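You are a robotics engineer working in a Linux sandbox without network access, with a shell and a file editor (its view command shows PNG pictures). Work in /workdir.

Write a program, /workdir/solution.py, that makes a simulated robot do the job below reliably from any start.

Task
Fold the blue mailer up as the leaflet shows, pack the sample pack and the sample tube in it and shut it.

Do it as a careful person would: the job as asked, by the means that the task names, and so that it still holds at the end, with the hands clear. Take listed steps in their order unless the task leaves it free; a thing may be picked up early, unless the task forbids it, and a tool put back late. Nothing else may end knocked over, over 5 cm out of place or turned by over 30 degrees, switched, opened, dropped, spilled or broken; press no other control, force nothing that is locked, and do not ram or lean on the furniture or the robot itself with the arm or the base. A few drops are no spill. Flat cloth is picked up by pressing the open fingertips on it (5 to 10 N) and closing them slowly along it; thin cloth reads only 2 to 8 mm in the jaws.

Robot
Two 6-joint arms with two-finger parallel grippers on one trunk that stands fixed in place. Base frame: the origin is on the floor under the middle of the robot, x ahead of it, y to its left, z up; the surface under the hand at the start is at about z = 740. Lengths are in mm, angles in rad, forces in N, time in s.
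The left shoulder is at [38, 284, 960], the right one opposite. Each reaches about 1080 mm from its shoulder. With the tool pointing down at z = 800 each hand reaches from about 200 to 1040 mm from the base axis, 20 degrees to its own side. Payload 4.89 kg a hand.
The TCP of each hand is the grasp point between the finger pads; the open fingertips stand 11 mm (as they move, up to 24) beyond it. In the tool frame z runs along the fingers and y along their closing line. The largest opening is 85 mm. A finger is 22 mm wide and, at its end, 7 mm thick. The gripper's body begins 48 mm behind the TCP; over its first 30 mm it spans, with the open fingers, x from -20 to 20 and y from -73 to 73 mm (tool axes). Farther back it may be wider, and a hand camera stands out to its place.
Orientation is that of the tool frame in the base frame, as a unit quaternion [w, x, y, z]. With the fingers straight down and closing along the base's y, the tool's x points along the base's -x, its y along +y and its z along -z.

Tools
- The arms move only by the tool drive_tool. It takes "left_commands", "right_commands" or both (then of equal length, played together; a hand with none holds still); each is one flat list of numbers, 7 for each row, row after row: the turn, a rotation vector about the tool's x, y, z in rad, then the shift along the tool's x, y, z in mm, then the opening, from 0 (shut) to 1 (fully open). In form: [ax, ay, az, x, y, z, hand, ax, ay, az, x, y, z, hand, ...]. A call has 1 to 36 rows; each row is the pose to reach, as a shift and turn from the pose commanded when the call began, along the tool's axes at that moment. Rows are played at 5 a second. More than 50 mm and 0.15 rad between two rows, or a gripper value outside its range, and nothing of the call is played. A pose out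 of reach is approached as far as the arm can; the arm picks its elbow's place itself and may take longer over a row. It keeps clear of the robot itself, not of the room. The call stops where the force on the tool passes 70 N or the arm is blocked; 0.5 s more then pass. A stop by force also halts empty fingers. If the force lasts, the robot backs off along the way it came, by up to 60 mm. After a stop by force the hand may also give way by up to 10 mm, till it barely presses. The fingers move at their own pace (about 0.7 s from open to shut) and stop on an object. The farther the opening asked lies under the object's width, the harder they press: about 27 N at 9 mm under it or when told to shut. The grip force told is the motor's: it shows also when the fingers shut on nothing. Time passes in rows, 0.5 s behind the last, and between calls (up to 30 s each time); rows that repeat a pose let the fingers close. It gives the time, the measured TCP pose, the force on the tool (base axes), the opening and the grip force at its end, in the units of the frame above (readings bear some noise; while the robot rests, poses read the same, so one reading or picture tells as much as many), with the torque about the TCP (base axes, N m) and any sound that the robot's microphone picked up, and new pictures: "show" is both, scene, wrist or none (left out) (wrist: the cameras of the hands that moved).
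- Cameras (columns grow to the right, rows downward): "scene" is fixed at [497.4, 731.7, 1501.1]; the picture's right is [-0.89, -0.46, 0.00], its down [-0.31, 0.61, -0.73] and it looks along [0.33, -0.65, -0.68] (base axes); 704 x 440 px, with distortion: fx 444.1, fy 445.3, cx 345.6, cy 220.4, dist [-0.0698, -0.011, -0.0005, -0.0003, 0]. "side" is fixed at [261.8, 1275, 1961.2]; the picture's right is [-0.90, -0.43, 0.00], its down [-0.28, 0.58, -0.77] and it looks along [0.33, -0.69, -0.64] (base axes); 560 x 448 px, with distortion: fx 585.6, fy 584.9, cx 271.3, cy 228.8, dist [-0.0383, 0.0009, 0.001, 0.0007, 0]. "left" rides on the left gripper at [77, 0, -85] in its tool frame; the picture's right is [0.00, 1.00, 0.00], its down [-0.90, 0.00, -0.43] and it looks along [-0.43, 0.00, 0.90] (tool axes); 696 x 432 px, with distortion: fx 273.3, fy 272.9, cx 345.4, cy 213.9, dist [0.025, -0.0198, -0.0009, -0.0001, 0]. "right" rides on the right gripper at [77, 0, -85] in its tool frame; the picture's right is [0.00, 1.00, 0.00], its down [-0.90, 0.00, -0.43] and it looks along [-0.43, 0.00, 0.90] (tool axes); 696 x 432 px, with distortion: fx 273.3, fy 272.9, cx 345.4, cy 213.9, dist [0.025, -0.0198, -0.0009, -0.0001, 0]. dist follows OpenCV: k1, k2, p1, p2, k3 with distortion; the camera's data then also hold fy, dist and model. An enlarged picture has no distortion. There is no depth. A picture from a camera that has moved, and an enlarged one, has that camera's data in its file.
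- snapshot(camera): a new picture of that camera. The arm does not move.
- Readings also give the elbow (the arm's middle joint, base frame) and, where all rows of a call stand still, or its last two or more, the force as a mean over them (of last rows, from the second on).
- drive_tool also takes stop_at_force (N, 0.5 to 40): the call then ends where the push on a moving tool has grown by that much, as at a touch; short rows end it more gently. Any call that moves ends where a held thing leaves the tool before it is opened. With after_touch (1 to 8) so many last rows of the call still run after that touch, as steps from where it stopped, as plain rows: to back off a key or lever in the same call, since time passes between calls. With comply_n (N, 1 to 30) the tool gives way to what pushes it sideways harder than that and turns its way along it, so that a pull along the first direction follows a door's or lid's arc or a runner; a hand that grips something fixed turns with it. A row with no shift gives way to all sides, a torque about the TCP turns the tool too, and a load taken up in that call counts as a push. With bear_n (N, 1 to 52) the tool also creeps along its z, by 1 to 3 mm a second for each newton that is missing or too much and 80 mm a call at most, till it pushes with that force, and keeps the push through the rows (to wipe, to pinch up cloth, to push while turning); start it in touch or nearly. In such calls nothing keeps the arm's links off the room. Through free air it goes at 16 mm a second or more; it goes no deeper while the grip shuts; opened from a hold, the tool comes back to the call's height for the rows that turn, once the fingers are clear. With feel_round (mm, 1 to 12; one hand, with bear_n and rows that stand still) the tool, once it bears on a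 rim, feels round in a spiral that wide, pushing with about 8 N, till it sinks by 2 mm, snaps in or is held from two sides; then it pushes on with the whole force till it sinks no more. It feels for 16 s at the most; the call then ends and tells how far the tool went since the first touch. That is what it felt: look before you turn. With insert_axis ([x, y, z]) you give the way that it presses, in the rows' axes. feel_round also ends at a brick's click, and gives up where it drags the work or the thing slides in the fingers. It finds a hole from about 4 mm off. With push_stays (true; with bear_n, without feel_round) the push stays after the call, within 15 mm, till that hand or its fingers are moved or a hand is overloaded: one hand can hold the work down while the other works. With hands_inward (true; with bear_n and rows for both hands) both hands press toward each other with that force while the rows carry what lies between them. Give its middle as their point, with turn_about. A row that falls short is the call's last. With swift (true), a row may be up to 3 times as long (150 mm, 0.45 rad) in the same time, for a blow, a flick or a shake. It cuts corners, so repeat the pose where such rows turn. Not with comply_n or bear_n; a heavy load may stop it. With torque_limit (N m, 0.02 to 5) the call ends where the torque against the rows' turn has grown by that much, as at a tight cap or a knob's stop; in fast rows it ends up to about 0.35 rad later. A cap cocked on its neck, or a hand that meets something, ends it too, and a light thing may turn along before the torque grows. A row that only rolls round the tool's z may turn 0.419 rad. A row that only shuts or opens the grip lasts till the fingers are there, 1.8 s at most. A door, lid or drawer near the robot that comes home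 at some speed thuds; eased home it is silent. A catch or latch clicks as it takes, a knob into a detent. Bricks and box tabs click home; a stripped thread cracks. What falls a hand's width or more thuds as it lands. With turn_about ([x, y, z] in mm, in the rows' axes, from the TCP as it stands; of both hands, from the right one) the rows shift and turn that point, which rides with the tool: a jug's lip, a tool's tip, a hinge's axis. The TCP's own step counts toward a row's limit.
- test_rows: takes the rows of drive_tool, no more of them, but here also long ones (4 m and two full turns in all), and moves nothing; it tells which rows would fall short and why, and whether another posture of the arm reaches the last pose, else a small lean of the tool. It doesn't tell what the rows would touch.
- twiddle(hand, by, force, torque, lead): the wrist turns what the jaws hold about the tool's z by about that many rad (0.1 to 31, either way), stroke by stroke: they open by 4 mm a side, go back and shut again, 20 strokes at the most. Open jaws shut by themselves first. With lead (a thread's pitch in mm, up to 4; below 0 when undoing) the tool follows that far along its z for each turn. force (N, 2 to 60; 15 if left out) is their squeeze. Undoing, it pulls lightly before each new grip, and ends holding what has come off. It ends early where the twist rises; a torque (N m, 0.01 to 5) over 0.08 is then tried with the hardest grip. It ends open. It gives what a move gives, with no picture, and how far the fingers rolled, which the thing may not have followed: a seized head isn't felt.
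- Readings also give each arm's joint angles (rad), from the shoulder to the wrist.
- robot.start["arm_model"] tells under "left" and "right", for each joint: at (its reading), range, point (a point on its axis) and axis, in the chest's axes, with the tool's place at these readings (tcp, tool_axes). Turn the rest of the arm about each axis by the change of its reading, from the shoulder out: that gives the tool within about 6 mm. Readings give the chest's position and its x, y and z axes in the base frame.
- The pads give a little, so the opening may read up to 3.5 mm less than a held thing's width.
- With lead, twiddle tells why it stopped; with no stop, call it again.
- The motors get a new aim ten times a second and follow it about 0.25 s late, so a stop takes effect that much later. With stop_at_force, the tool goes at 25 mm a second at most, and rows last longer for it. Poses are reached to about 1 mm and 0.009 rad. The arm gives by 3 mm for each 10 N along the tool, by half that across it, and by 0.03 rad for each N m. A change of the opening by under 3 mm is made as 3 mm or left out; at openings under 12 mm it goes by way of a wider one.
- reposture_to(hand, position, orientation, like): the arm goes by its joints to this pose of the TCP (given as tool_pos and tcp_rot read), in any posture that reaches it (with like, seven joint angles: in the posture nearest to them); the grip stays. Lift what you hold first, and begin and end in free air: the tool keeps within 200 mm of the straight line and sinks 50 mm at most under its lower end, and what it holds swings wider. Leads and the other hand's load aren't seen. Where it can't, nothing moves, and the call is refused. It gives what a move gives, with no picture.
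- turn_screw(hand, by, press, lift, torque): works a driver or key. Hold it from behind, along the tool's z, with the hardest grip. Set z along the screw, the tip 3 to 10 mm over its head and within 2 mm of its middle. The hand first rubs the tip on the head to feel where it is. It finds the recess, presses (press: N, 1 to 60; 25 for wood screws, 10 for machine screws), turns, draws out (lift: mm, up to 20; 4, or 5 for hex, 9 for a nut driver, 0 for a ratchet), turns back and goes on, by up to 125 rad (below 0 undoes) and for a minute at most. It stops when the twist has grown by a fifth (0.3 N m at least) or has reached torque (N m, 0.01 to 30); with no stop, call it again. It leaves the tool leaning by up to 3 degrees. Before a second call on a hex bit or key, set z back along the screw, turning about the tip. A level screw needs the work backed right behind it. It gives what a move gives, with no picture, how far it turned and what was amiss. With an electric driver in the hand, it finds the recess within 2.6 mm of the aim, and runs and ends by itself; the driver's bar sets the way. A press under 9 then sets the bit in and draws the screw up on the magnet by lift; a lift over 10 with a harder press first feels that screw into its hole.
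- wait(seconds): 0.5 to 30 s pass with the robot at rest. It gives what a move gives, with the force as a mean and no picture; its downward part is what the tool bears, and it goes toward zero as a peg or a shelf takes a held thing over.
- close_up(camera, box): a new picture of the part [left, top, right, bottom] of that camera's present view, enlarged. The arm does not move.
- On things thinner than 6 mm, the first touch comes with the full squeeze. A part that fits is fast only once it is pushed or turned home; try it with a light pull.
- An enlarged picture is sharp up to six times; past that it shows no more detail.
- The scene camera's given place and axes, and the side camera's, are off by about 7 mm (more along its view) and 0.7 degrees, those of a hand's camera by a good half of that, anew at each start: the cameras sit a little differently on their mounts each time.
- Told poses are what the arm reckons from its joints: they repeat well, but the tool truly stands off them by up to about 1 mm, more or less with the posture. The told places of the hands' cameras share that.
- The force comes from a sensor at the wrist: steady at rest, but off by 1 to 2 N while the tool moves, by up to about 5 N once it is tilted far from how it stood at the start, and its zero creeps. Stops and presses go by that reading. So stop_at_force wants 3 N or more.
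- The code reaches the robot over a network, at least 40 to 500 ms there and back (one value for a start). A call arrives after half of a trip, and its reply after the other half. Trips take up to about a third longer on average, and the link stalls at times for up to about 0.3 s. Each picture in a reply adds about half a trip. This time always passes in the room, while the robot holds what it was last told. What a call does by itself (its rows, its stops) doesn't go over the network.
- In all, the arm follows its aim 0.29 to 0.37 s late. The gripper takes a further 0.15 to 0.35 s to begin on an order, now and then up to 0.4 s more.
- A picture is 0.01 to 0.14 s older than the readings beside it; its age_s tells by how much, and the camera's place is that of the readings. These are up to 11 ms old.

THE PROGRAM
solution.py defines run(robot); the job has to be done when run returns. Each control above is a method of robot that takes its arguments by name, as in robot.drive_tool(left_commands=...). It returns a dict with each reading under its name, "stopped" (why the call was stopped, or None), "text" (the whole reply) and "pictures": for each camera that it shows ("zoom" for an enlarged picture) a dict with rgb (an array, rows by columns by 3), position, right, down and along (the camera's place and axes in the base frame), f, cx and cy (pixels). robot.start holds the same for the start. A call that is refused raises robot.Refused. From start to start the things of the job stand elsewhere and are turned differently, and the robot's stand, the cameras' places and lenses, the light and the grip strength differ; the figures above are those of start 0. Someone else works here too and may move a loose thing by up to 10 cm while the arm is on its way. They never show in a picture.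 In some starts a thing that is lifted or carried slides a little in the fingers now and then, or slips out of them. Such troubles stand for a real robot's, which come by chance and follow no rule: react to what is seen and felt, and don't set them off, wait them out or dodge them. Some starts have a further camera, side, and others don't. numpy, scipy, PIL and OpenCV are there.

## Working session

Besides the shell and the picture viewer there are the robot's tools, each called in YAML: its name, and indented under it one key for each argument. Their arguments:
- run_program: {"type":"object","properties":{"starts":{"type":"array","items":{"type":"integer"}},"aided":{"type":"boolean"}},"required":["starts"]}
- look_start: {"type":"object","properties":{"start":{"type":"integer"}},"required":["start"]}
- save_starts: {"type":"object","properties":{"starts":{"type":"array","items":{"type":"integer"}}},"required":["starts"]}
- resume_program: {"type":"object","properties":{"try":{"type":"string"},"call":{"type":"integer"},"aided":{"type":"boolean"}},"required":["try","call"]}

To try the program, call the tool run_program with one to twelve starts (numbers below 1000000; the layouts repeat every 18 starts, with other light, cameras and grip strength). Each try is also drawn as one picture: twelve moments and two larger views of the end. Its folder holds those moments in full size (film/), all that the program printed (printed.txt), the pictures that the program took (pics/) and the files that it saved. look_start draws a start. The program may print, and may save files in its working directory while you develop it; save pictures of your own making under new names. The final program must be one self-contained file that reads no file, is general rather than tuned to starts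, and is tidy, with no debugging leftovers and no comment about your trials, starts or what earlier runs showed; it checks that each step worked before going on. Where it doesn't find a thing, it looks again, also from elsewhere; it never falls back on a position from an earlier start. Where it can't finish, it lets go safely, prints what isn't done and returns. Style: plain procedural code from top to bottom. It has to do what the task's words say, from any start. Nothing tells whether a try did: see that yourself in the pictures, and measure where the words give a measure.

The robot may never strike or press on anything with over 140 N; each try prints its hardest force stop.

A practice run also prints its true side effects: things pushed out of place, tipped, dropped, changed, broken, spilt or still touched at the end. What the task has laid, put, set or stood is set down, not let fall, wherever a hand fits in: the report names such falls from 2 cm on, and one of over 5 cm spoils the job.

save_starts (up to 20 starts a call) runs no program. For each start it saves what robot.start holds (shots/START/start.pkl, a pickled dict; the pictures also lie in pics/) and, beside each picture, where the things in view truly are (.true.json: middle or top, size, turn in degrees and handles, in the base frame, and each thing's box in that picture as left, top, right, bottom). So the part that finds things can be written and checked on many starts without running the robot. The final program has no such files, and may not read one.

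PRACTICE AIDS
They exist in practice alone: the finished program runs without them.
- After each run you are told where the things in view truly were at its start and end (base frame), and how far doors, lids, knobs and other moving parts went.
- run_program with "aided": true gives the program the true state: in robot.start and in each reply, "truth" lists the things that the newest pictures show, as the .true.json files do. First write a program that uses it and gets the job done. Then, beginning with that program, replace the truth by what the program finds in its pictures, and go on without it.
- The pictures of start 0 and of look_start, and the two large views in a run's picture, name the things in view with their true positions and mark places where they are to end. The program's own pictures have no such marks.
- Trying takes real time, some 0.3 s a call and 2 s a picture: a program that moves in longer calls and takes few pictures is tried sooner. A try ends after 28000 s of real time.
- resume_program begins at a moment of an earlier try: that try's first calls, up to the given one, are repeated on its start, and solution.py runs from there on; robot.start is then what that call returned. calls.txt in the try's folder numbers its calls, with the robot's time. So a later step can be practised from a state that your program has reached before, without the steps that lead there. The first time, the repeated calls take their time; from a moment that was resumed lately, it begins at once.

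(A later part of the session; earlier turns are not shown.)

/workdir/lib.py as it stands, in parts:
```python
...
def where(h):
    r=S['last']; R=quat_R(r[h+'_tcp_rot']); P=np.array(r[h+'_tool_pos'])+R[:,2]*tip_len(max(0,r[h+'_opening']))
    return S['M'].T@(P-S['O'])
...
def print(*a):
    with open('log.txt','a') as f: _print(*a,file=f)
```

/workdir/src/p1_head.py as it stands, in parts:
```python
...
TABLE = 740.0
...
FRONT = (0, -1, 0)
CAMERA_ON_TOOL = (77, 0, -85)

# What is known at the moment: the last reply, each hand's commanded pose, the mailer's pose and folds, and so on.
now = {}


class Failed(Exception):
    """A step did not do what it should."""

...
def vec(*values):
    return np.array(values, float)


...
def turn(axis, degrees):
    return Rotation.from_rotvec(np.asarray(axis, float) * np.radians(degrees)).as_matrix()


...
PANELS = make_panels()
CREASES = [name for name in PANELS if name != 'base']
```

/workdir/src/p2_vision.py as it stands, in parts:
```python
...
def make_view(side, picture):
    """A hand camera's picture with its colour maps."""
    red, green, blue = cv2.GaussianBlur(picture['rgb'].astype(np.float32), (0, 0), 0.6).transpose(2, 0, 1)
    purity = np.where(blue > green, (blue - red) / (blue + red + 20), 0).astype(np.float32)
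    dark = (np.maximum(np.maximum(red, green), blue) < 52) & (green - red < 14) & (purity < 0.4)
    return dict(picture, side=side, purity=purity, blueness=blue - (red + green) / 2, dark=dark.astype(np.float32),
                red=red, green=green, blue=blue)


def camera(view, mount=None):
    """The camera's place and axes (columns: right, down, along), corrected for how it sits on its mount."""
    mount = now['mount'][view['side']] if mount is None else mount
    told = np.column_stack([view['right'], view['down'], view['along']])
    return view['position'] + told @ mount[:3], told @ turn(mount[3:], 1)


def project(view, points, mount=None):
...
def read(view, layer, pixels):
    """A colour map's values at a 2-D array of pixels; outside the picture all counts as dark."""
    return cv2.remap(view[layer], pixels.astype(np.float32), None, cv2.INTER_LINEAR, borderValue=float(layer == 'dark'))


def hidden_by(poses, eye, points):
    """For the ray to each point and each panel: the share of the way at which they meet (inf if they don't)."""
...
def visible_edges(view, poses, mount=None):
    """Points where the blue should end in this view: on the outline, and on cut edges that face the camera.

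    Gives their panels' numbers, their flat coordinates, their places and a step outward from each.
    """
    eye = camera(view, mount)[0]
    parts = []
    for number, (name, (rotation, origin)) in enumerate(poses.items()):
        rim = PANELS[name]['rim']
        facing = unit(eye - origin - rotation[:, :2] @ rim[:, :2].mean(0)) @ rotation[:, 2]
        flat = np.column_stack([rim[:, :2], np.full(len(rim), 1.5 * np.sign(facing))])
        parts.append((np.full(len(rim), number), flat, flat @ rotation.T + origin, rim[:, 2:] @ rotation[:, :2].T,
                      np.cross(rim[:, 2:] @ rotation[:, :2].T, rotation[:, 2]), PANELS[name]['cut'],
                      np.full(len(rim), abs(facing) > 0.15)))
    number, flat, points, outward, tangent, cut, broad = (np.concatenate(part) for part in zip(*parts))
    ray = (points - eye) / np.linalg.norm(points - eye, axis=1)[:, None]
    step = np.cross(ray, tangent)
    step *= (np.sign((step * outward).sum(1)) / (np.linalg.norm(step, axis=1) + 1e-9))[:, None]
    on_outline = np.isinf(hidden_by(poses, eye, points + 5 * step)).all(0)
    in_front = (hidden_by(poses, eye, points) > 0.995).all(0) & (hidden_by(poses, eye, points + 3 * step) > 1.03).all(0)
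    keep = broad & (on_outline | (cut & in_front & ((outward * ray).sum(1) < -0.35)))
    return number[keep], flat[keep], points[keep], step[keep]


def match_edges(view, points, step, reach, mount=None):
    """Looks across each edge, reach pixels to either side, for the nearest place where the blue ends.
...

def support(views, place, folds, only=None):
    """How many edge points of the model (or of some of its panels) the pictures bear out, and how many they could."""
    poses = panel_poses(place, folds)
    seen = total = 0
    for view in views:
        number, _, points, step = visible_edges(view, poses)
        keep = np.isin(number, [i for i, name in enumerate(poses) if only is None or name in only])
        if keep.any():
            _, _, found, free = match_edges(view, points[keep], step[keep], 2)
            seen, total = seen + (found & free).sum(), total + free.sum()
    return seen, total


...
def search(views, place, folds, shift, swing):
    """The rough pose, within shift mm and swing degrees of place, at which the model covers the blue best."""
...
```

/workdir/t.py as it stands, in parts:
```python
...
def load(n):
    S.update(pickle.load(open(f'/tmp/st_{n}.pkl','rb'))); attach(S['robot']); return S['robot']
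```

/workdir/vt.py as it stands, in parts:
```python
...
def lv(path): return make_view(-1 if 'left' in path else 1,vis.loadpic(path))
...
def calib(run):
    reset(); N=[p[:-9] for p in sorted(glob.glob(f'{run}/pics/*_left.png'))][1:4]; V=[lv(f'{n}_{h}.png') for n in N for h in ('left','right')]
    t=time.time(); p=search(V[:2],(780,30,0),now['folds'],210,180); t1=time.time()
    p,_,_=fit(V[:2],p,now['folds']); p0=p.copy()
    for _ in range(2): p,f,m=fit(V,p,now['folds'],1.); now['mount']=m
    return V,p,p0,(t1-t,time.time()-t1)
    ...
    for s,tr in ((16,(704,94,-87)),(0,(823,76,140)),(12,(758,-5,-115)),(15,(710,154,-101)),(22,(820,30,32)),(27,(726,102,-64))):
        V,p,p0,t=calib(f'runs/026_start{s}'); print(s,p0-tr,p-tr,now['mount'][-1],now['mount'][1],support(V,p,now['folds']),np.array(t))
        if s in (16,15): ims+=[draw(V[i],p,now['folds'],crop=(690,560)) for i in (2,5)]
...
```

View /tmp/w.png

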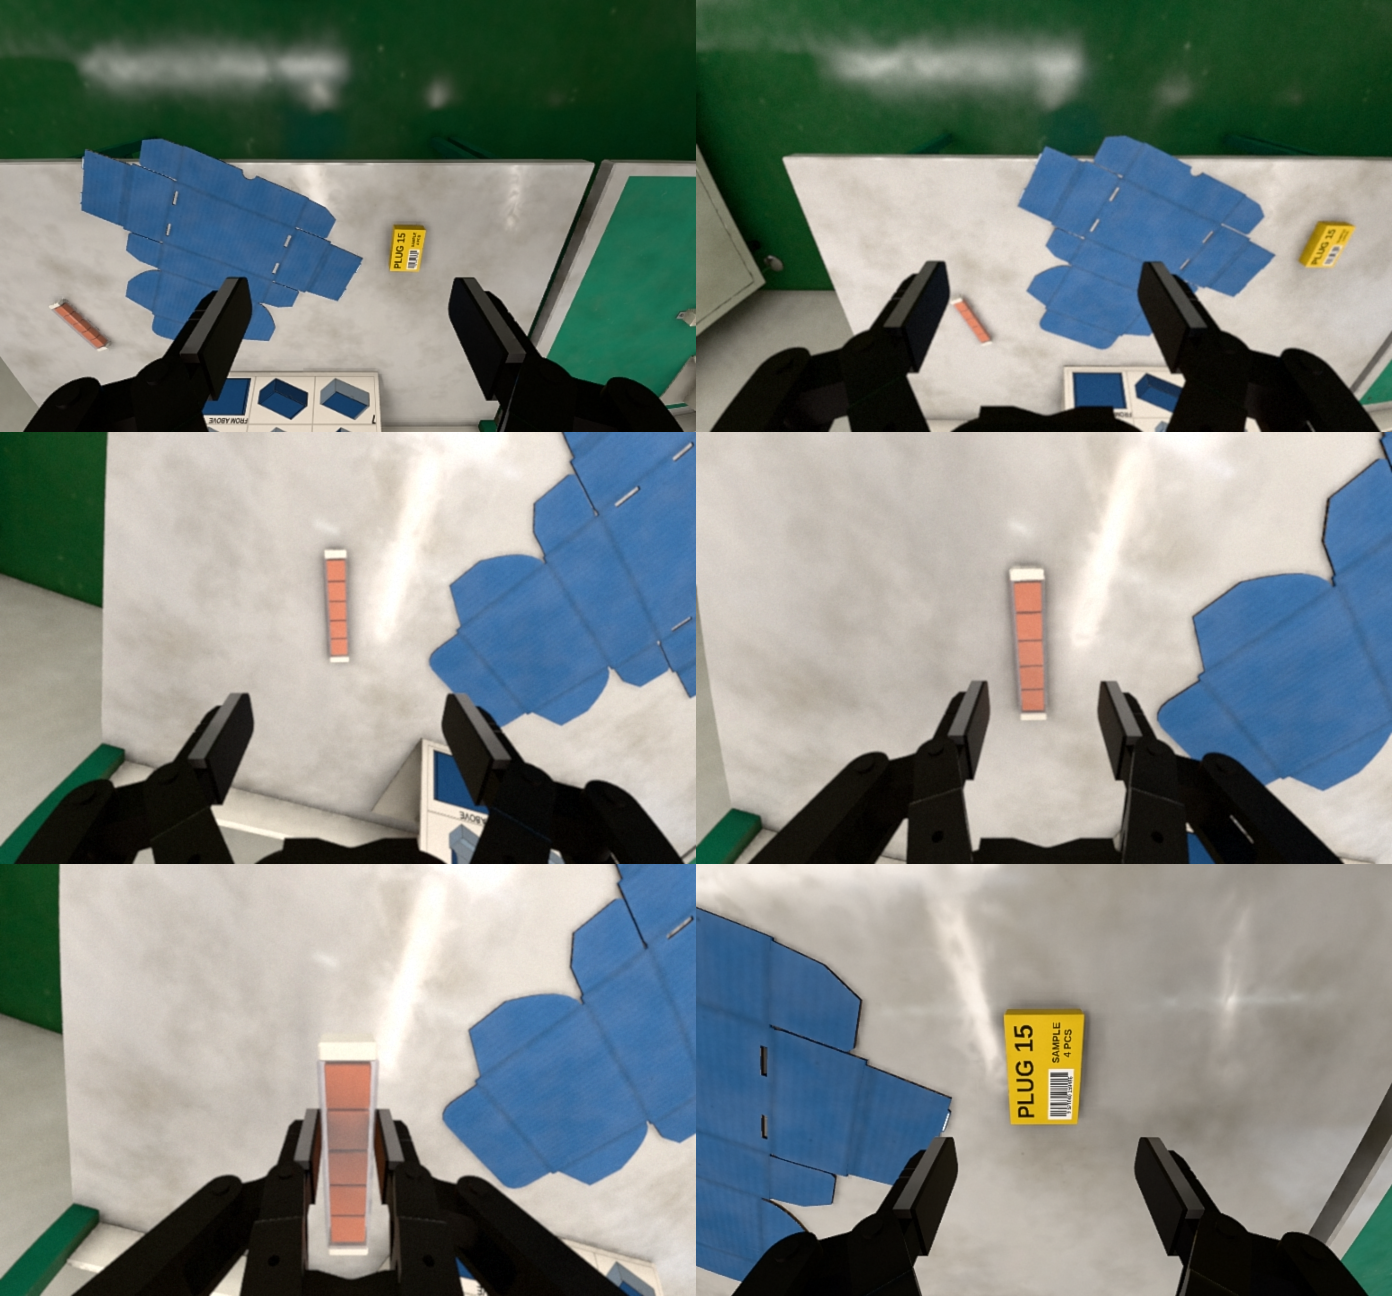

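```bash
cd /workdir; python3 - <<'E'
s=open('src/p2_vision.py').read()
s=s.replace("""    return dict(picture, side=side, purity=purity, blueness=blue - (red + green) / 2, dark=dark.astype(np.float32),
                red=red, green=green, blue=blue)
""","""    maps = {'purity': purity, 'blueness': blue - (red + green) / 2, 'dark': dark,
            'grey': np.minimum(np.minimum(red, green), blue),
            PACK: (green - blue > 0.35 * green + 15) & (red > 0.95 * green) & (red < 1.5 * green),
            TUBE: (red - green > 0.11 * red + 6) & (green - blue < 0.9 * (red - green)) & (blue < 1.1 * green + 5)}
    return dict(picture, side=side, **{name: values.astype(np.float32) for name, values in maps.items()})
""")
s=s.replace("""blue - red) / (blue + red + 20), 0).astype(np.float32)""","""blue - red) / (blue + red + 20), 0)""")
s=s.replace("""    on_outline = np.isinf(hidden_by(poses, eye, points + 5 * step)).all(0)
""","""    on_outline = np.all([np.isinf(hidden_by(poses, eye, points + far * step)).all(0) for far in (2.2, 5)], 0)
""")
s=s.replace("def support(views, place, folds, only=None):","def support(views, place, folds, only=None, reach=2):").replace("match_edges(view, points[keep], step[keep], 2)","match_edges(view, points[keep], step[keep], reach)")
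s+='''

def scan(views, place, folds, crease):
    """The angle of one crease that the pictures bear out best."""
    carried = [crease]
    for name in CREASES:
        if PANELS[name]['parent'] in carried:
            carried.append(name)
    angles = np.arange(-9, 118, 3.0)
    counts = np.array([support(views, place, {**folds, crease: angle}, carried, 4) for angle in angles])
    return angles[np.argmax(1.5 * counts[:, 0] - 0.5 * counts[:, 1] - 0.03 * np.abs(angles - folds[crease]))]


def ground(centre, span, spacing, height):
    """A level square grid of points about a centre, at a height over the table."""
    steps = np.arange(-span, span + 0.1, spacing)
    return np.dstack([*np.meshgrid(centre[0] + steps, centre[1] + steps), np.full((len(steps),) * 2, TABLE + height)])


def find_edge(views):
    """The table's near edge, x = x0 + slope * y, as (x0, slope), from cameras that stand over the table."""
    points = ground((640, 0), 330, 1, 0)[::6, 180:480]
    found = []
    for view in views:
        pixels = project(view, points)
        grey = read(view, 'grey', pixels)
        unseen = (read(view, 'purity', pixels) > 0.27) | (pixels < 0).any(2) | (pixels > view['rgb'].shape[1::-1]).any(2)
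        rise = np.where(cv2.dilate(unseen.astype(np.uint8), np.ones((1, 15)))[:, 2:-2], 0, grey[:, 4:] - grey[:, :-4])
        found += [(*row[2 + rises.argmax(), :2], rises.max()) for row, rises in zip(points, rise) if rises.max() > 35]
    if len(found) < 30:
        return None
    x, y, _ = np.array(found).T
    lines = [np.polyfit(y[[i, j]], x[[i, j]], 1) for i in range(0, len(x), 3) for j in range(0, i, 3) if abs(y[i] - y[j]) > 100]
    near = max((np.abs(np.polyval(line, y) - x) < 3 for line in lines), key=np.sum, default=np.zeros(0))
    return np.polyfit(y[near], x[near], 1)[::-1] if near.sum() >= 30 else None


def find_item(views, name, centre, span, lifted=0):
    """Where the pack or the tube lies, as (x, y, yaw), within span of centre; None if it is not seen whole."""
    points = ground(centre, span, 1.5, lifted + ITEMS[name]['height'] / 2)
    best = (1, None)
    for view in views:
        mask = (read(view, name, project(view, points)) > 0.5).astype(np.uint8)
        mask = cv2.morphologyEx(mask, cv2.MORPH_CLOSE, np.ones((9, 9)))
        mask = cv2.morphologyEx(mask, cv2.MORPH_OPEN, np.ones((4, 4)))
        for outline in cv2.findContours(mask, cv2.RETR_EXTERNAL, cv2.CHAIN_APPROX_NONE)[0]:
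            (x, y), (length, width), yaw = cv2.minAreaRect(points[outline[:, 0, 1], outline[:, 0, 0], :2].astype(np.float32))
            if width > length:
                length, width, yaw = width, length, yaw + 90
            ray = (vec(x, y, points[0, 0, 2]) - camera(view)[0]) @ turn((0, 0, 1), yaw)
            expected = vec(*ITEMS[name]['colour'][:2]) + ITEMS[name]['colour'][2] * np.abs(ray[:2] / ray[2])
            misfit = np.abs(vec(length, width) - expected).max() / 11
            now.setdefault('dbg', []).append((round(length), round(width), np.round(expected), misfit))
            if misfit < 1 and (best[1] is None or np.linalg.norm(ray) < best[0]):
                best = (np.linalg.norm(ray), vec(x, y, yaw))
    return best[1]
'''
open('src/p2_vision.py','w').write(s)
s=open('src/p1_head.py').read()
s=s.replace("""CAMERA_ON_TOOL = (77, 0, -85)
""","""CAMERA_ON_TOOL = (77, 0, -85)

# For each thing to pack: its size, the size of its coloured part, how high and how tightly it is gripped,
# and the fingertips' place and lean where it is let go in the box.
PACK, TUBE = 'sample pack', 'sample tube'
ITEMS = {TUBE: dict(length=136, width=26, height=17, colour=(120, 20, 12), grip=4, squeeze=6, berth=(8, 33, 15), lean=25),
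         PACK: dict(length=85, width=52, height=19, colour=(85, 52, 19), grip=9, squeeze=5, berth=(20, -13, 24), lean=0)}
""")
open('src/p1_head.py','w').write(s)
E
cat > vt3.py <<'E'
from vt import *
import re,ast
np.set_printoptions(precision=1,suppress=True,linewidth=200)
for s in (16,0,12,15,22,27):
    run=f'runs/026_start{s}'; V,p,p0,t=calib(run); L=open(run+'/log.txt').read().split('\n'); T=ast.literal_eval(L[0])
    e=find_edge(V[4:]); print(s,'edge',e[0].round(1),np.degrees(e[1]).round(2),[np.round(find_edge([v]),3).tolist() if find_edge([v]) is not None else None for v in V])
    def err(r,tr): return None if r is None else np.r_[r[:2]-tr[0][:2],(r[2]-tr[1]+90)%180-90]
    for name,h in ((TUBE,'right'),(PACK,'left')):
        o=[]
        for v in V[:2]:
            now['dbg']=[]; o.append((err(find_item([v],name,(820,0),620),T[name]),[d[:3] for d in now['dbg'] if d[0]>40]))
        print('  ',name,o)
        P=sorted(glob.glob(f'{run}/pics/*_{h}.png'))[-3:]; rows=[l for l in L if re.search(r' (220|100) \(|150 \(',l)]; rows=rows[:4] if name==TUBE else rows[4:]
        o=[]
        for q,l in zip(P,(rows[0],rows[2],rows[3])):
            tr=ast.literal_eval(l[l.index('('):l.index(')')+1]); now['dbg']=[]
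            o.append((err(find_item([lv(q)],name,tr[0],200,tr[0][2]-749),tr),[d[:3] for d in now['dbg'] if d[0]>40]))
        print('        ',o)
E
python3 vt3.py | sed 's/array//g'
```

```text
16 edge 581.6 0.16 [[578.619, -0.0], [578.389, -0.001], [579.874, -0.0], None, [581.674, 0.004], [581.781, 0.0]]
   sample tube [(([1.6, 0.9, 0.1]), [(119, 37, ([123.,  36.]))]), (([3.9, 1.7, 0.8]), [(120, 26, ([123.,  26.]))])]
         [(([3.4, 1.8, 0.7]), [(119, 22, ([123.,  20.]))]), (([4.7, 2.8, 0.1]), [(121, 21, ([125.,  20.]))]), (None, [(122, 44, ([129.,  22.]))])]
   sample pack [(([2.8, 3.5, 3. ]), [(98, 57, ([103.,  60.]))]), (([ 3.3,  4.4, -0.2]), [(95, 75, ([101.,  79.]))])]
         [(([2.8, 3.6, 0.1]), [(89, 54, ([90., 52.]))]), (([3.8, 3.1, 0.8]), [(91, 55, ([93., 52.]))]), (None, [(99, 65, ([99., 53.]))])]
0 edge 630.9 0.03 [[623.812, -0.0], [626.0, -0.014], [630.03, -0.0], [629.27, -0.003], [630.881, 0.001], [631.013, -0.0]]
   sample tube [(([ 0.6, -0.9, -0.2]), [(124, 43, ([128.,  37.]))]), (([ 3.9,  2.2, -0.7]), [(123, 37, ([122.,  32.]))])]
         [(([2.9, 4.6, 0.3]), [(122, 23, ([123.,  20.]))]), (([2.9, 5.4, 0.2]), [(122, 23, ([125.,  20.]))]), (None, [(125, 52, ([130.,  21.]))])]
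   sample pack [(([ 2.1,  2. , -0.3]), [(88, 62, ([88., 64.]))]), (None, [(71, 51, ([107.,  69.]))])]
         [(([2.2, 0.3, 0.7]), [(88, 54, ([90., 52.]))]), (([ 2.4, -1.4,  0.1]), [(92, 55, ([93., 52.]))]), (None, [(99, 74, ([100.,  54.]))])]
12 edge 632.3 0.08 [[627.949, 0.011], [628.941, -0.008], [631.479, 0.003], [630.716, -0.001], [632.426, 0.003], [632.549, -0.001]]
   sample tube [(([ 4.7,  2.1, -0. ]), [(125, 44, ([126.,  40.]))]), (([ 9.3,  1.5, -0. ]), [(125, 32, ([130.,  29.]))])]
         [(([ 5.7,  1.7, -0.2]), [(122, 24, ([124.,  20.]))]), (([6.2, 2.8, 0. ]), [(123, 23, ([126.,  21.]))]), (None, [(124, 46, ([132.,  23.]))])]
   sample pack [(([4.4, 3.4, 0.3]), [(95, 58, ([97., 57.]))]), (([ 4.7,  2.8, -0.7]), [(93, 72, ([96., 76.]))])]
         [(([5.5, 2.5, 2. ]), [(90, 54, ([90., 52.]))]), (([6.6, 2.4, 0.3]), [(94, 56, ([94., 52.]))]), (None, [(99, 70, ([101.,  53.]))])]
15 edge 579.0 0.32 [[576.869, 0.0], [576.878, -0.001], [578.775, 0.003], None, [578.611, 0.005], [580.949, -0.001]]
   sample tube [(([ 3.5, -4.8,  0.7]), [(122, 27, ([133.,  21.]))]), (([ 0.9,  0.2, -0.6]), [(120, 29, ([122.,  27.]))])]
         [(([ 1.3, -1.3,  0.2]), [(121, 23, ([123.,  20.]))]), (([ 1.5, -0.9,  0.1]), [(121, 22, ([125.,  20.]))]), (None, [(122, 46, ([129.,  22.]))])]
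   sample pack [(([-0.6,  9.8,  3.7]), [(108, 45, ([108.,  55.]))]), (None, [(103, 18, ([117.,  70.]))])]
         [(([ 2.4,  3. , -0.1]), [(90, 55, ([90., 52.]))]), (([2.6, 3.3, 0.3]), [(93, 55, ([93., 52.]))]), (([ 3.9,  3.9, -0.4]), [(99, 56, ([99., 53.]))])]
22 edge 582.5 -0.06 [[578.572, -0.001], [579.156, -0.002], [580.403, -0.003], [581.135, -0.001], [582.174, -0.002], [582.897, -0.002]]
   sample tube [(None, [(121, 24, ([136.,  23.]))]), (([ 3.7, -2.4, -0.3]), [(121, 30, ([126.,  24.]))])]
         [(([ 3.1, -1.3,  0. ]), [(120, 23, ([123.,  20.]))]), (([ 4. , -2. , -0.3]), [(121, 22, ([125.,  20.]))]), (None, [(122, 52, ([129.,  22.]))])]
   sample pack [(None, [(77, 60, ([99., 61.]))]), (None, [(99, 55, ([103.,  79.]))])]
         [(([4.3, 1.3, 0.1]), [(90, 55, ([90., 52.]))]), (([5.5, 1.6, 0.1]), [(93, 56, ([93., 52.]))]), (None, [(104, 66, ([100.,  54.]))])]
27 edge 581.3 0.23 [[577.992, 0.0], [578.351, 0.001], [580.495, 0.001], [580.691, -0.002], [581.03, 0.003], [581.775, 0.003]]
   sample tube [(([ 3.8,  0.8, -0.1]), [(124, 36, ([126.,  33.]))]), (([ 5.2,  0. , -1. ]), [(122, 24, ([126.,  22.]))])]
         [(([ 4. ,  0.8, -0. ]), [(120, 23, ([123.,  20.]))]), (([ 4.8,  1.2, -0. ]), [(122, 22, ([125.,  20.]))]), (None, [(123, 54, ([130.,  20.]))])]
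   sample pack [(([3.5, 3. , 0. ]), [(90, 60, ([91., 62.]))]), (([3.5, 3. , 0. ]), [(108, 60, ([110.,  62.]))])]
         [(([1.8, 0.2, 0. ]), [(88, 52, ([90., 52.]))]), (([ 1.8, -1.2,  0. ]), [(92, 52, ([93., 52.]))]), (None, [(98, 69, ([100.,  53.]))])]
```

```bash
cd /workdir; python3 - <<'E'
s=open('src/p2_vision.py').read()
i=s.index('def find_edge')
s=s[:i]+'''def find_edge(views):
    """The x of the table's near edge, from cameras that stand over the table; None if it is not seen."""
    points = ground((640, 0), 330, 1, 0)[::6, 180:480]
    found = []
    for view in views:
        pixels = project(view, points)
        grey = read(view, 'grey', pixels)
        unseen = (read(view, 'purity', pixels) > 0.27) | (pixels < 0).any(2) | (pixels > view['rgb'].shape[1::-1]).any(2)
        rise = np.where(cv2.dilate(unseen.astype(np.uint8), np.ones((1, 15)))[:, 2:-2], 0, grey[:, 4:] - grey[:, :-4])
        found.extend(points[0, 2 + rise.argmax(1), 0][rise.max(1) > 35])
    found = np.array(found)
    agreeing = max((found[np.abs(found - x) < 3] for x in found), key=len, default=[])
    return agreeing.mean() if len(agreeing) >= 30 else None


def find_item(views, name, centre, span, lifted=0):
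    """Where the pack or the tube is, as (x, y, yaw), within span of centre; None if it is not seen whole."""
    item = ITEMS[name]
    points = ground(centre, span, 1.5, lifted + item['seen_at'])
    sightings = []
    for view in views:
        mask = (read(view, name, project(view, points)) > 0.5).astype(np.uint8)
        mask = cv2.morphologyEx(cv2.morphologyEx(mask, cv2.MORPH_CLOSE, np.ones((9, 9))), cv2.MORPH_OPEN, np.ones((3, 3)))
        for outline in cv2.findContours(mask, cv2.RETR_EXTERNAL, cv2.CHAIN_APPROX_NONE)[0]:
            (x, y), (length, width), yaw = cv2.minAreaRect(points[outline[:, 0, 1], outline[:, 0, 0], :2].astype(np.float32))
            if width > length:
                length, width, yaw = width, length, yaw + 90
            ray = (vec(x, y, points[0, 0, 2]) - camera(view)[0]) @ turn((0, 0, 1), yaw)
            slant = np.abs(ray[:2] / ray[2])
            excess = vec(length, width) - item['colour'] - item['flanks'] * slant
            now.setdefault('dbg', []).append((round(length), round(width), np.round(excess)))
            if abs(excess[0]) < 11 and -11 < excess[1] < (45 if lifted else 11):
                sightings.append((np.linalg.norm(ray), x, y, yaw))
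    return vec(*min(sightings)[1:]) if sightings else None
'''
open('src/p2_vision.py','w').write(s)
s=open('src/p1_head.py').read()
i=s.index('# For each thing to pack'); j=s.index('# What is known at')
s=s[:i]+'''# For each thing to pack: its size; the size, depth and height of its coloured part; how high and how tightly it is
# gripped; and the fingertips' place and lean where it is let go in the box.
PACK, TUBE = 'sample pack', 'sample tube'
ITEMS = {TUBE: dict(length=136, width=26, colour=vec(120, 22), flanks=vec(3, 11), seen_at=12,
                    grip=4, squeeze=6, berth=(8, 33, 15), lean=25),
         PACK: dict(length=85, width=52, colour=vec(85, 52), flanks=vec(17, 17), seen_at=10,
                    grip=9, squeeze=5, berth=(20, -13, 24), lean=0)}

'''+s[j:]
s=s.replace("vec(120, 22)","(120, 22)").replace("vec(3, 11)","(3, 11)").replace("vec(85, 52)","(85, 52)").replace("vec(17, 17)","(17, 17)")
open('src/p1_head.py','w').write(s)
s=open('vt3.py').read()
s=s.replace("print(s,'edge',e[0].round(1),np.degrees(e[1]).round(2),[np.round(find_edge([v]),3).tolist() if find_edge([v]) is not None else None for v in V])","print(s,'edge',round(e,1))")
s=s.replace("""        for v in V[:2]:
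            now['dbg']=[]; o.append((err(find_item([v],name,(820,0),620),T[name]),[d[:3] for d in now['dbg'] if d[0]>40]))
""","""        t0=time.time()
        for v in V: o.append(err(find_item([v],name,(820,0),620),T[name]))
        o.append(round(time.time()-t0,1))
""").replace("[d[:3] for d in now['dbg'] if d[0]>40]","[d[2] for d in now['dbg'] if d[0]>40]")
open('vt3.py','w').write(s)
E
python3 vt3.py | sed 's/array//g; s/[()]//g'
```

```text
16 edge 581.5
   sample tube [[-1.7,  3.6, -0. ], [0.7, 1.3, 0.2], [-3. ,  5.2,  0. ], None, [-0.7,  4.9,  0.5], None, 0.4]
         [[ 0.9, -0.2, -0.1], [[-3., -0.]], [ 2. ,  0.6, -0.3], [[-2., -1.]], [ 0.3,  4.9, -9.2], [[-3., 21.]]]
   sample pack [[1.2, 1.2, 3. ], [1.2, 2. , 3. ], [2. , 1.7, 0.6], [ 2.4,  1. , -1.8], None, [2., 2., 3.], 0.5]
         [[1.3, 2.1, 0.3], [[-0.,  2.]], [ 2.4,  1.6, -0.2], [[-1.,  2.]], [ 3.3, -2.8, -0.6], [[-0., 14.]]]
0 edge 630.9
   sample tube [[-4.4,  2.3,  0.1], [-1.1,  1.5, -0.3], [-2.9, -0.6,  1.4], None, [-2.9, -1.1, -0. ], None, 0.4]
         [[1. , 2.3, 0.5], [[0., 1.]], [0.8, 2.6, 0. ], [[-1.,  0.]], [ 2.5,  2.1, -4.4], [[-0., 29.]]]
   sample pack [[0.5, 0.2, 0.7], None, None, [-1. ,  0.2,  0.7], None, [-0.9,  2.1, -1. ], 0.4]
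         [[ 0.7, -1.2,  0.7], [[-1.,  1.]], [ 0.8, -2.8,  0.3], [[-0.,  3.]], [-2.4, -6.8,  0. ], [[ 1., 20.]]]
12 edge 632.4
   sample tube [[-0.9,  5.3, -0.2], [3.9, 0.9, 0.6], [-0.2,  3.4,  0.6], [ 3.1,  1.6, -0.2], [-3. ,  5.4, -0. ], None, 0.3]
         [[ 3.1, -0.2, -0.3], [[-1.,  2.]], [3.2, 0.8, 0.1], [[-1., -0.]], [ 5.3,  2. , -6.9], [[ 2., 21.]]]
   sample pack [[2.9, 1.9, 0.4], [2.8, 1. , 2. ], None, [ 1.9, -0.4, -1.2], None, [ 0.2, -3. , -0.7], 0.2]
         [[4., 1., 2.], [[0., 2.]], [4.8, 1. , 0.5], [[0., 4.]], [ 5.2, -3.1, -0.7], [[ 1., 17.]]]
15 edge 579.3
   sample tube [[ 0.1, -3.4,  0.5], [-3.1, -2. , -0.3], [ 2.6, -7.5,  0.1], None, [ 2. , -4. , -0.4], None, 0.2]
         [[-0.7, -2. , -0.1], [[-1.,  0.]], [-0.7, -1.2, -0.3], [[-3., -1.]], [ 4.6,  0.4, -8. ], [[-3., 21.]]]
   sample pack [[-2.9,  8.5,  5. ], None, None, [0.8, 3. , 0.1], None, [1.1, 3.7, 0.6], 0.2]
         [[ 0.8,  1.4, -0. ], [[1., 3.]], [0.9, 1.6, 0.3], [[1., 3.]], [ 2.1,  2.2, -0.4], [[1., 4.]]]
22 edge 582.5
   sample tube [[ 3. , -2.8,  0. ], [ 0.3, -2.6, -0.3], [ 3.6, -1.9, -1. ], None, [5.6, 1.9, 0.2], None, 0.2]
         [[ 1.2, -2.1,  0.3], [[-2.,  0.]], [ 1.5, -2.7,  0. ], [[-2., -0.]], [-0.5, -4.5,  7.2], [[-3., 27.]]]
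   sample pack [None, None, None, [ 2.5, -1. , -8. ], None, None, 0.2]
         [[2.8, 0. , 0.7], [[1., 3.]], [3.8, 0.2, 0.1], [[1., 4.]], [ 6.3, -4.5, -1.7], [[ 2., 16.]]]
27 edge 581.3
   sample tube [[0.1, 2.9, 0.2], [ 1.5, -1.5, -1. ], [ 0.,  6., -1.], None, [-0.9,  2.6,  0.8], None, 0.3]
         [[ 1.8, -0.7,  0.2], [[-2.,  0.]], [ 1.8, -0.5,  0.2], [[-2., -0.]], [ 3.2, -1.2, -1. ], [[-4., 30.]]]
   sample pack [[2., 0., 0.], [2. , 1.5, 0. ], [ 1.2, -1.5,  0. ], [2. , 0.7, 0. ], None, [1.2, 0.7, 0. ], 0.2]
         [[ 0.2, -1.2,  0. ], [[-1.,  0.]], [ 0.2, -2.8,  0. ], [[-1.,  0.]], [-2. , -4.2, -3. ], [[-1., 17.]]]
```

```bash
cd /workdir; python3 - <<'E'
import pickle, numpy as np, kin
for i in (0,4,12,15,16):
    d=pickle.load(open(f'shots/{i}/start.pkl','rb')); print(i,d['chest position'],np.round(d['chest axes'][0],3),d['left_tool_pos'],d['right_tool_pos'])
d=pickle.load(open(f'shots/12/start.pkl','rb')); print([k for k in d]); 
m=d['arm_model']['right']
for k,v in m.items(): print(k,v)
R=np.diag([-1.,1,-1])
for h,p in (('right',(943,-341,773)),('right',(942.4,-341,976)),('left',(880,0,770)),('left',(880,0,900)),('left',(976,543,770)),('left',(912,120,765)),('left',(877,120,870))):
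    k=kin.ik(h,np.array(p,float),R); print(p,round(k['slack'],1),np.round(k['q'],2))
E
grep -h "reach" runs/026_start*/log.txt | cut -c1-260; grep -h "220 " runs/026_start*/log.txt | cut -c1-110
```

```text
0 [-0.1, 0.0, 960.0] [ 1. -0.  0.] [519.1, 211.4, 1009.6] [672.9, -283.3, 1070.3]
4 [-0.0, 0.1, 960.0] [ 1. -0.  0.] [663.9, 309.8, 1034.8] [706.3, -340.3, 1019.1]
12 [-0.1, -0.0, 959.9] [ 1. -0.  0.] [682.6, 350.9, 1071.2] [395.6, -618.3, 1073.0]
15 [0.1, 0.0, 960.0] [ 1. -0.  0.] [636.0, 425.0, 1056.8] [550.0, -107.6, 1012.9]
16 [-0.1, -0.0, 960.1] [ 1. -0.  0.] [673.0, 373.7, 996.6] [611.4, -181.0, 1013.4]
['stopped', 'text', 'time_s', 'left_tool_pos', 'left_tcp_rot', 'left_wrist_force', 'left_moment', 'left_opening', 'left_grasp_force', 'left_joint angles', 'left_elbow', 'right_tool_pos', 'right_tcp_rot', 'right_wrist_force', 'right_moment', 'right_opening', 'right_grasp_force', 'right_joint angles', 'right_elbow', 'chest position', 'chest axes', 'pictures', 'arm_model']
at [-0.88349, -0.29234, 0.0, 1.99648, 1.70519, 1.57184, -0.88314]
range [[-2.96706, 2.96706], [-1.65806, 1.95477], [0.0, 0.0], [0.03491, 2.86234], [-1.15192, 4.76475], [-2.96706, 2.96706], [-3.05433, 3.05433]]
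point [[60.0, -420.0, 0.0], [166.7, -332.4, 0.0], [166.7, -332.4, 0.0], [-12.3, -320.9, 407.0], [234.2, -621.2, 354.8], [332.4, -540.6, 354.8], [395.8, -618.1, 254.9]]
axis [[0.0, 0.0, 1.0], [0.773, 0.6345, 0.0], [0.0, 0.0, 0.0], [0.773, 0.6345, 0.0], [-0.773, -0.6345, 0.0], [-0.6345, 0.773, -0.001], [-0.0001, -0.0014, -1.0]]
slides [False, False, False, False, False, False, False]
tcp [395.8, -618.3, 112.9]
tool_axes [[-1.0, 0.0004, 0.0001], [0.0004, 1.0, -0.0014], [-0.0001, -0.0014, -1.0]]
(943, -341, 773) 38.7 [-0.06  1.2   0.62  1.82  1.57 -0.06]
(942.4, -341, 976) -0.5 [-0.06  1.25  0.    1.25  1.57 -0.06]
(880, 0, 770) 3.8 [0.33 1.41 0.19 1.61 1.57 0.33]
(880, 0, 900) -14.7 [0.33 1.35 0.   1.35 1.57 0.33]
(976, 543, 770) 0.9 [-0.28  1.46  0.09  1.56  1.57 -0.28]
(912, 120, 765) 22.3 [0.19 1.29 0.47 1.76 1.57 0.19]
(877, 120, 870) 42.0 [0.2  1.06 0.64 1.71 1.57 0.2 ]
  15.8 220 ([969.0, -342.0, 748.0], 23.0, 0) tcp [942.4, -341.3, 976.5] F [0.2, -0.1, 0.1] w 85.2 0.0 ['right hand out of reach, approached as far as the arm can: row 10 (row 10: joint 3 at its end (1 is at the shoulder); short by 27.0 mm and 0.035 rad)']
  38.8 down ([1005.0, 551.0, 749.0], 29.0, 0) tcp [976.6, 542.9, 779.4] F [0.3, 0.3, -0.8] w 78.4 0.0 ['left hand out of reach, approached as far as the arm can: row 1 (row 1: joint 3 at its end (1 is at the shoulder); short by 8.0 mm and 0.0 rad)']
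  43.8 150 ([1005.0, 552.0, 749.0], 29.0, 0) tcp [973.8, 542.9, 820.9] F [0.5, -0.2, 0.4] w 47.1 0.0 ['left hand out of reach, approached as far as the arm can: row 1 (row 1: joint 3 at its end (1 is at the shoulder); short by 11.0 mm and 0.0 rad)']
  13.1 220 ([944.0, -314.0, 748.0], 65.0, 0) tcp [942.2, -314.1, 969.9] F [0.6, 0.5, -0.5] w 85.3 0.1 []
  34.2 220 ([708.0, 411.0, 749.0], 123.0, 0) tcp [708.0, 411.9, 971.1] F [0.5, -0.3, 0.1] w 85.3 0.0 []
  15.8 220 ([969.0, -342.0, 748.0], 23.0, 0) tcp [942.4, -341.3, 976.5] F [0.2, -0.1, 0.1] w 85.2 0.0 ['right 
  38.2 220 ([780.0, 306.0, 749.0], 178.0, 0) tcp [779.8, 306.0, 971.2] F [0.1, -0.5, -0.5] w 85.2 0.1 []
  12.4 220 ([782.0, -155.0, 748.0], 119.0, 0) tcp [781.6, -154.0, 970.9] F [0.1, -0.2, -0.2] w 85.1 0.0 []
  32.5 220 ([914.0, 525.0, 749.0], 30.0, 0) tcp [913.4, 525.3, 971.4] F [-0.3, -0.3, -0.5] w 85.1 0.1 []
  12.1 220 ([719.0, -324.0, 748.0], -150.0, 0) tcp [719.1, -324.0, 971.1] F [-0.1, 0.1, 0.3] w 85.2 0.0 []
  32.3 220 ([906.0, 374.0, 749.0], 177.0, 0) tcp [906.0, 374.1, 970.3] F [-0.2, -0.2, -0.6] w 85.2 0.1 []
  12.5 220 ([747.0, -313.0, 748.0], -56.0, 0) tcp [747.6, -312.3, 971.0] F [-0.2, 0.0, -0.1] w 85.2 0.0 []
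  34.3 220 ([808.0, 428.0, 749.0], -172.0, 0) tcp [808.1, 428.2, 971.0] F [-0.7, -0.2, 0.3] w 85.2 0.2 []
  13.6 220 ([740.0, -263.0, 748.0], 1.0, 0) tcp [740.0, -262.5, 971.0] F [-0.7, -0.4, 0.2] w 85.3 0.0 []
  37.7 220 ([744.0, 337.0, 749.0], 90.0, 0) tcp [743.9, 337.0, 970.7] F [0.0, 0.0, 0.2] w 85.3 0.0 []
```

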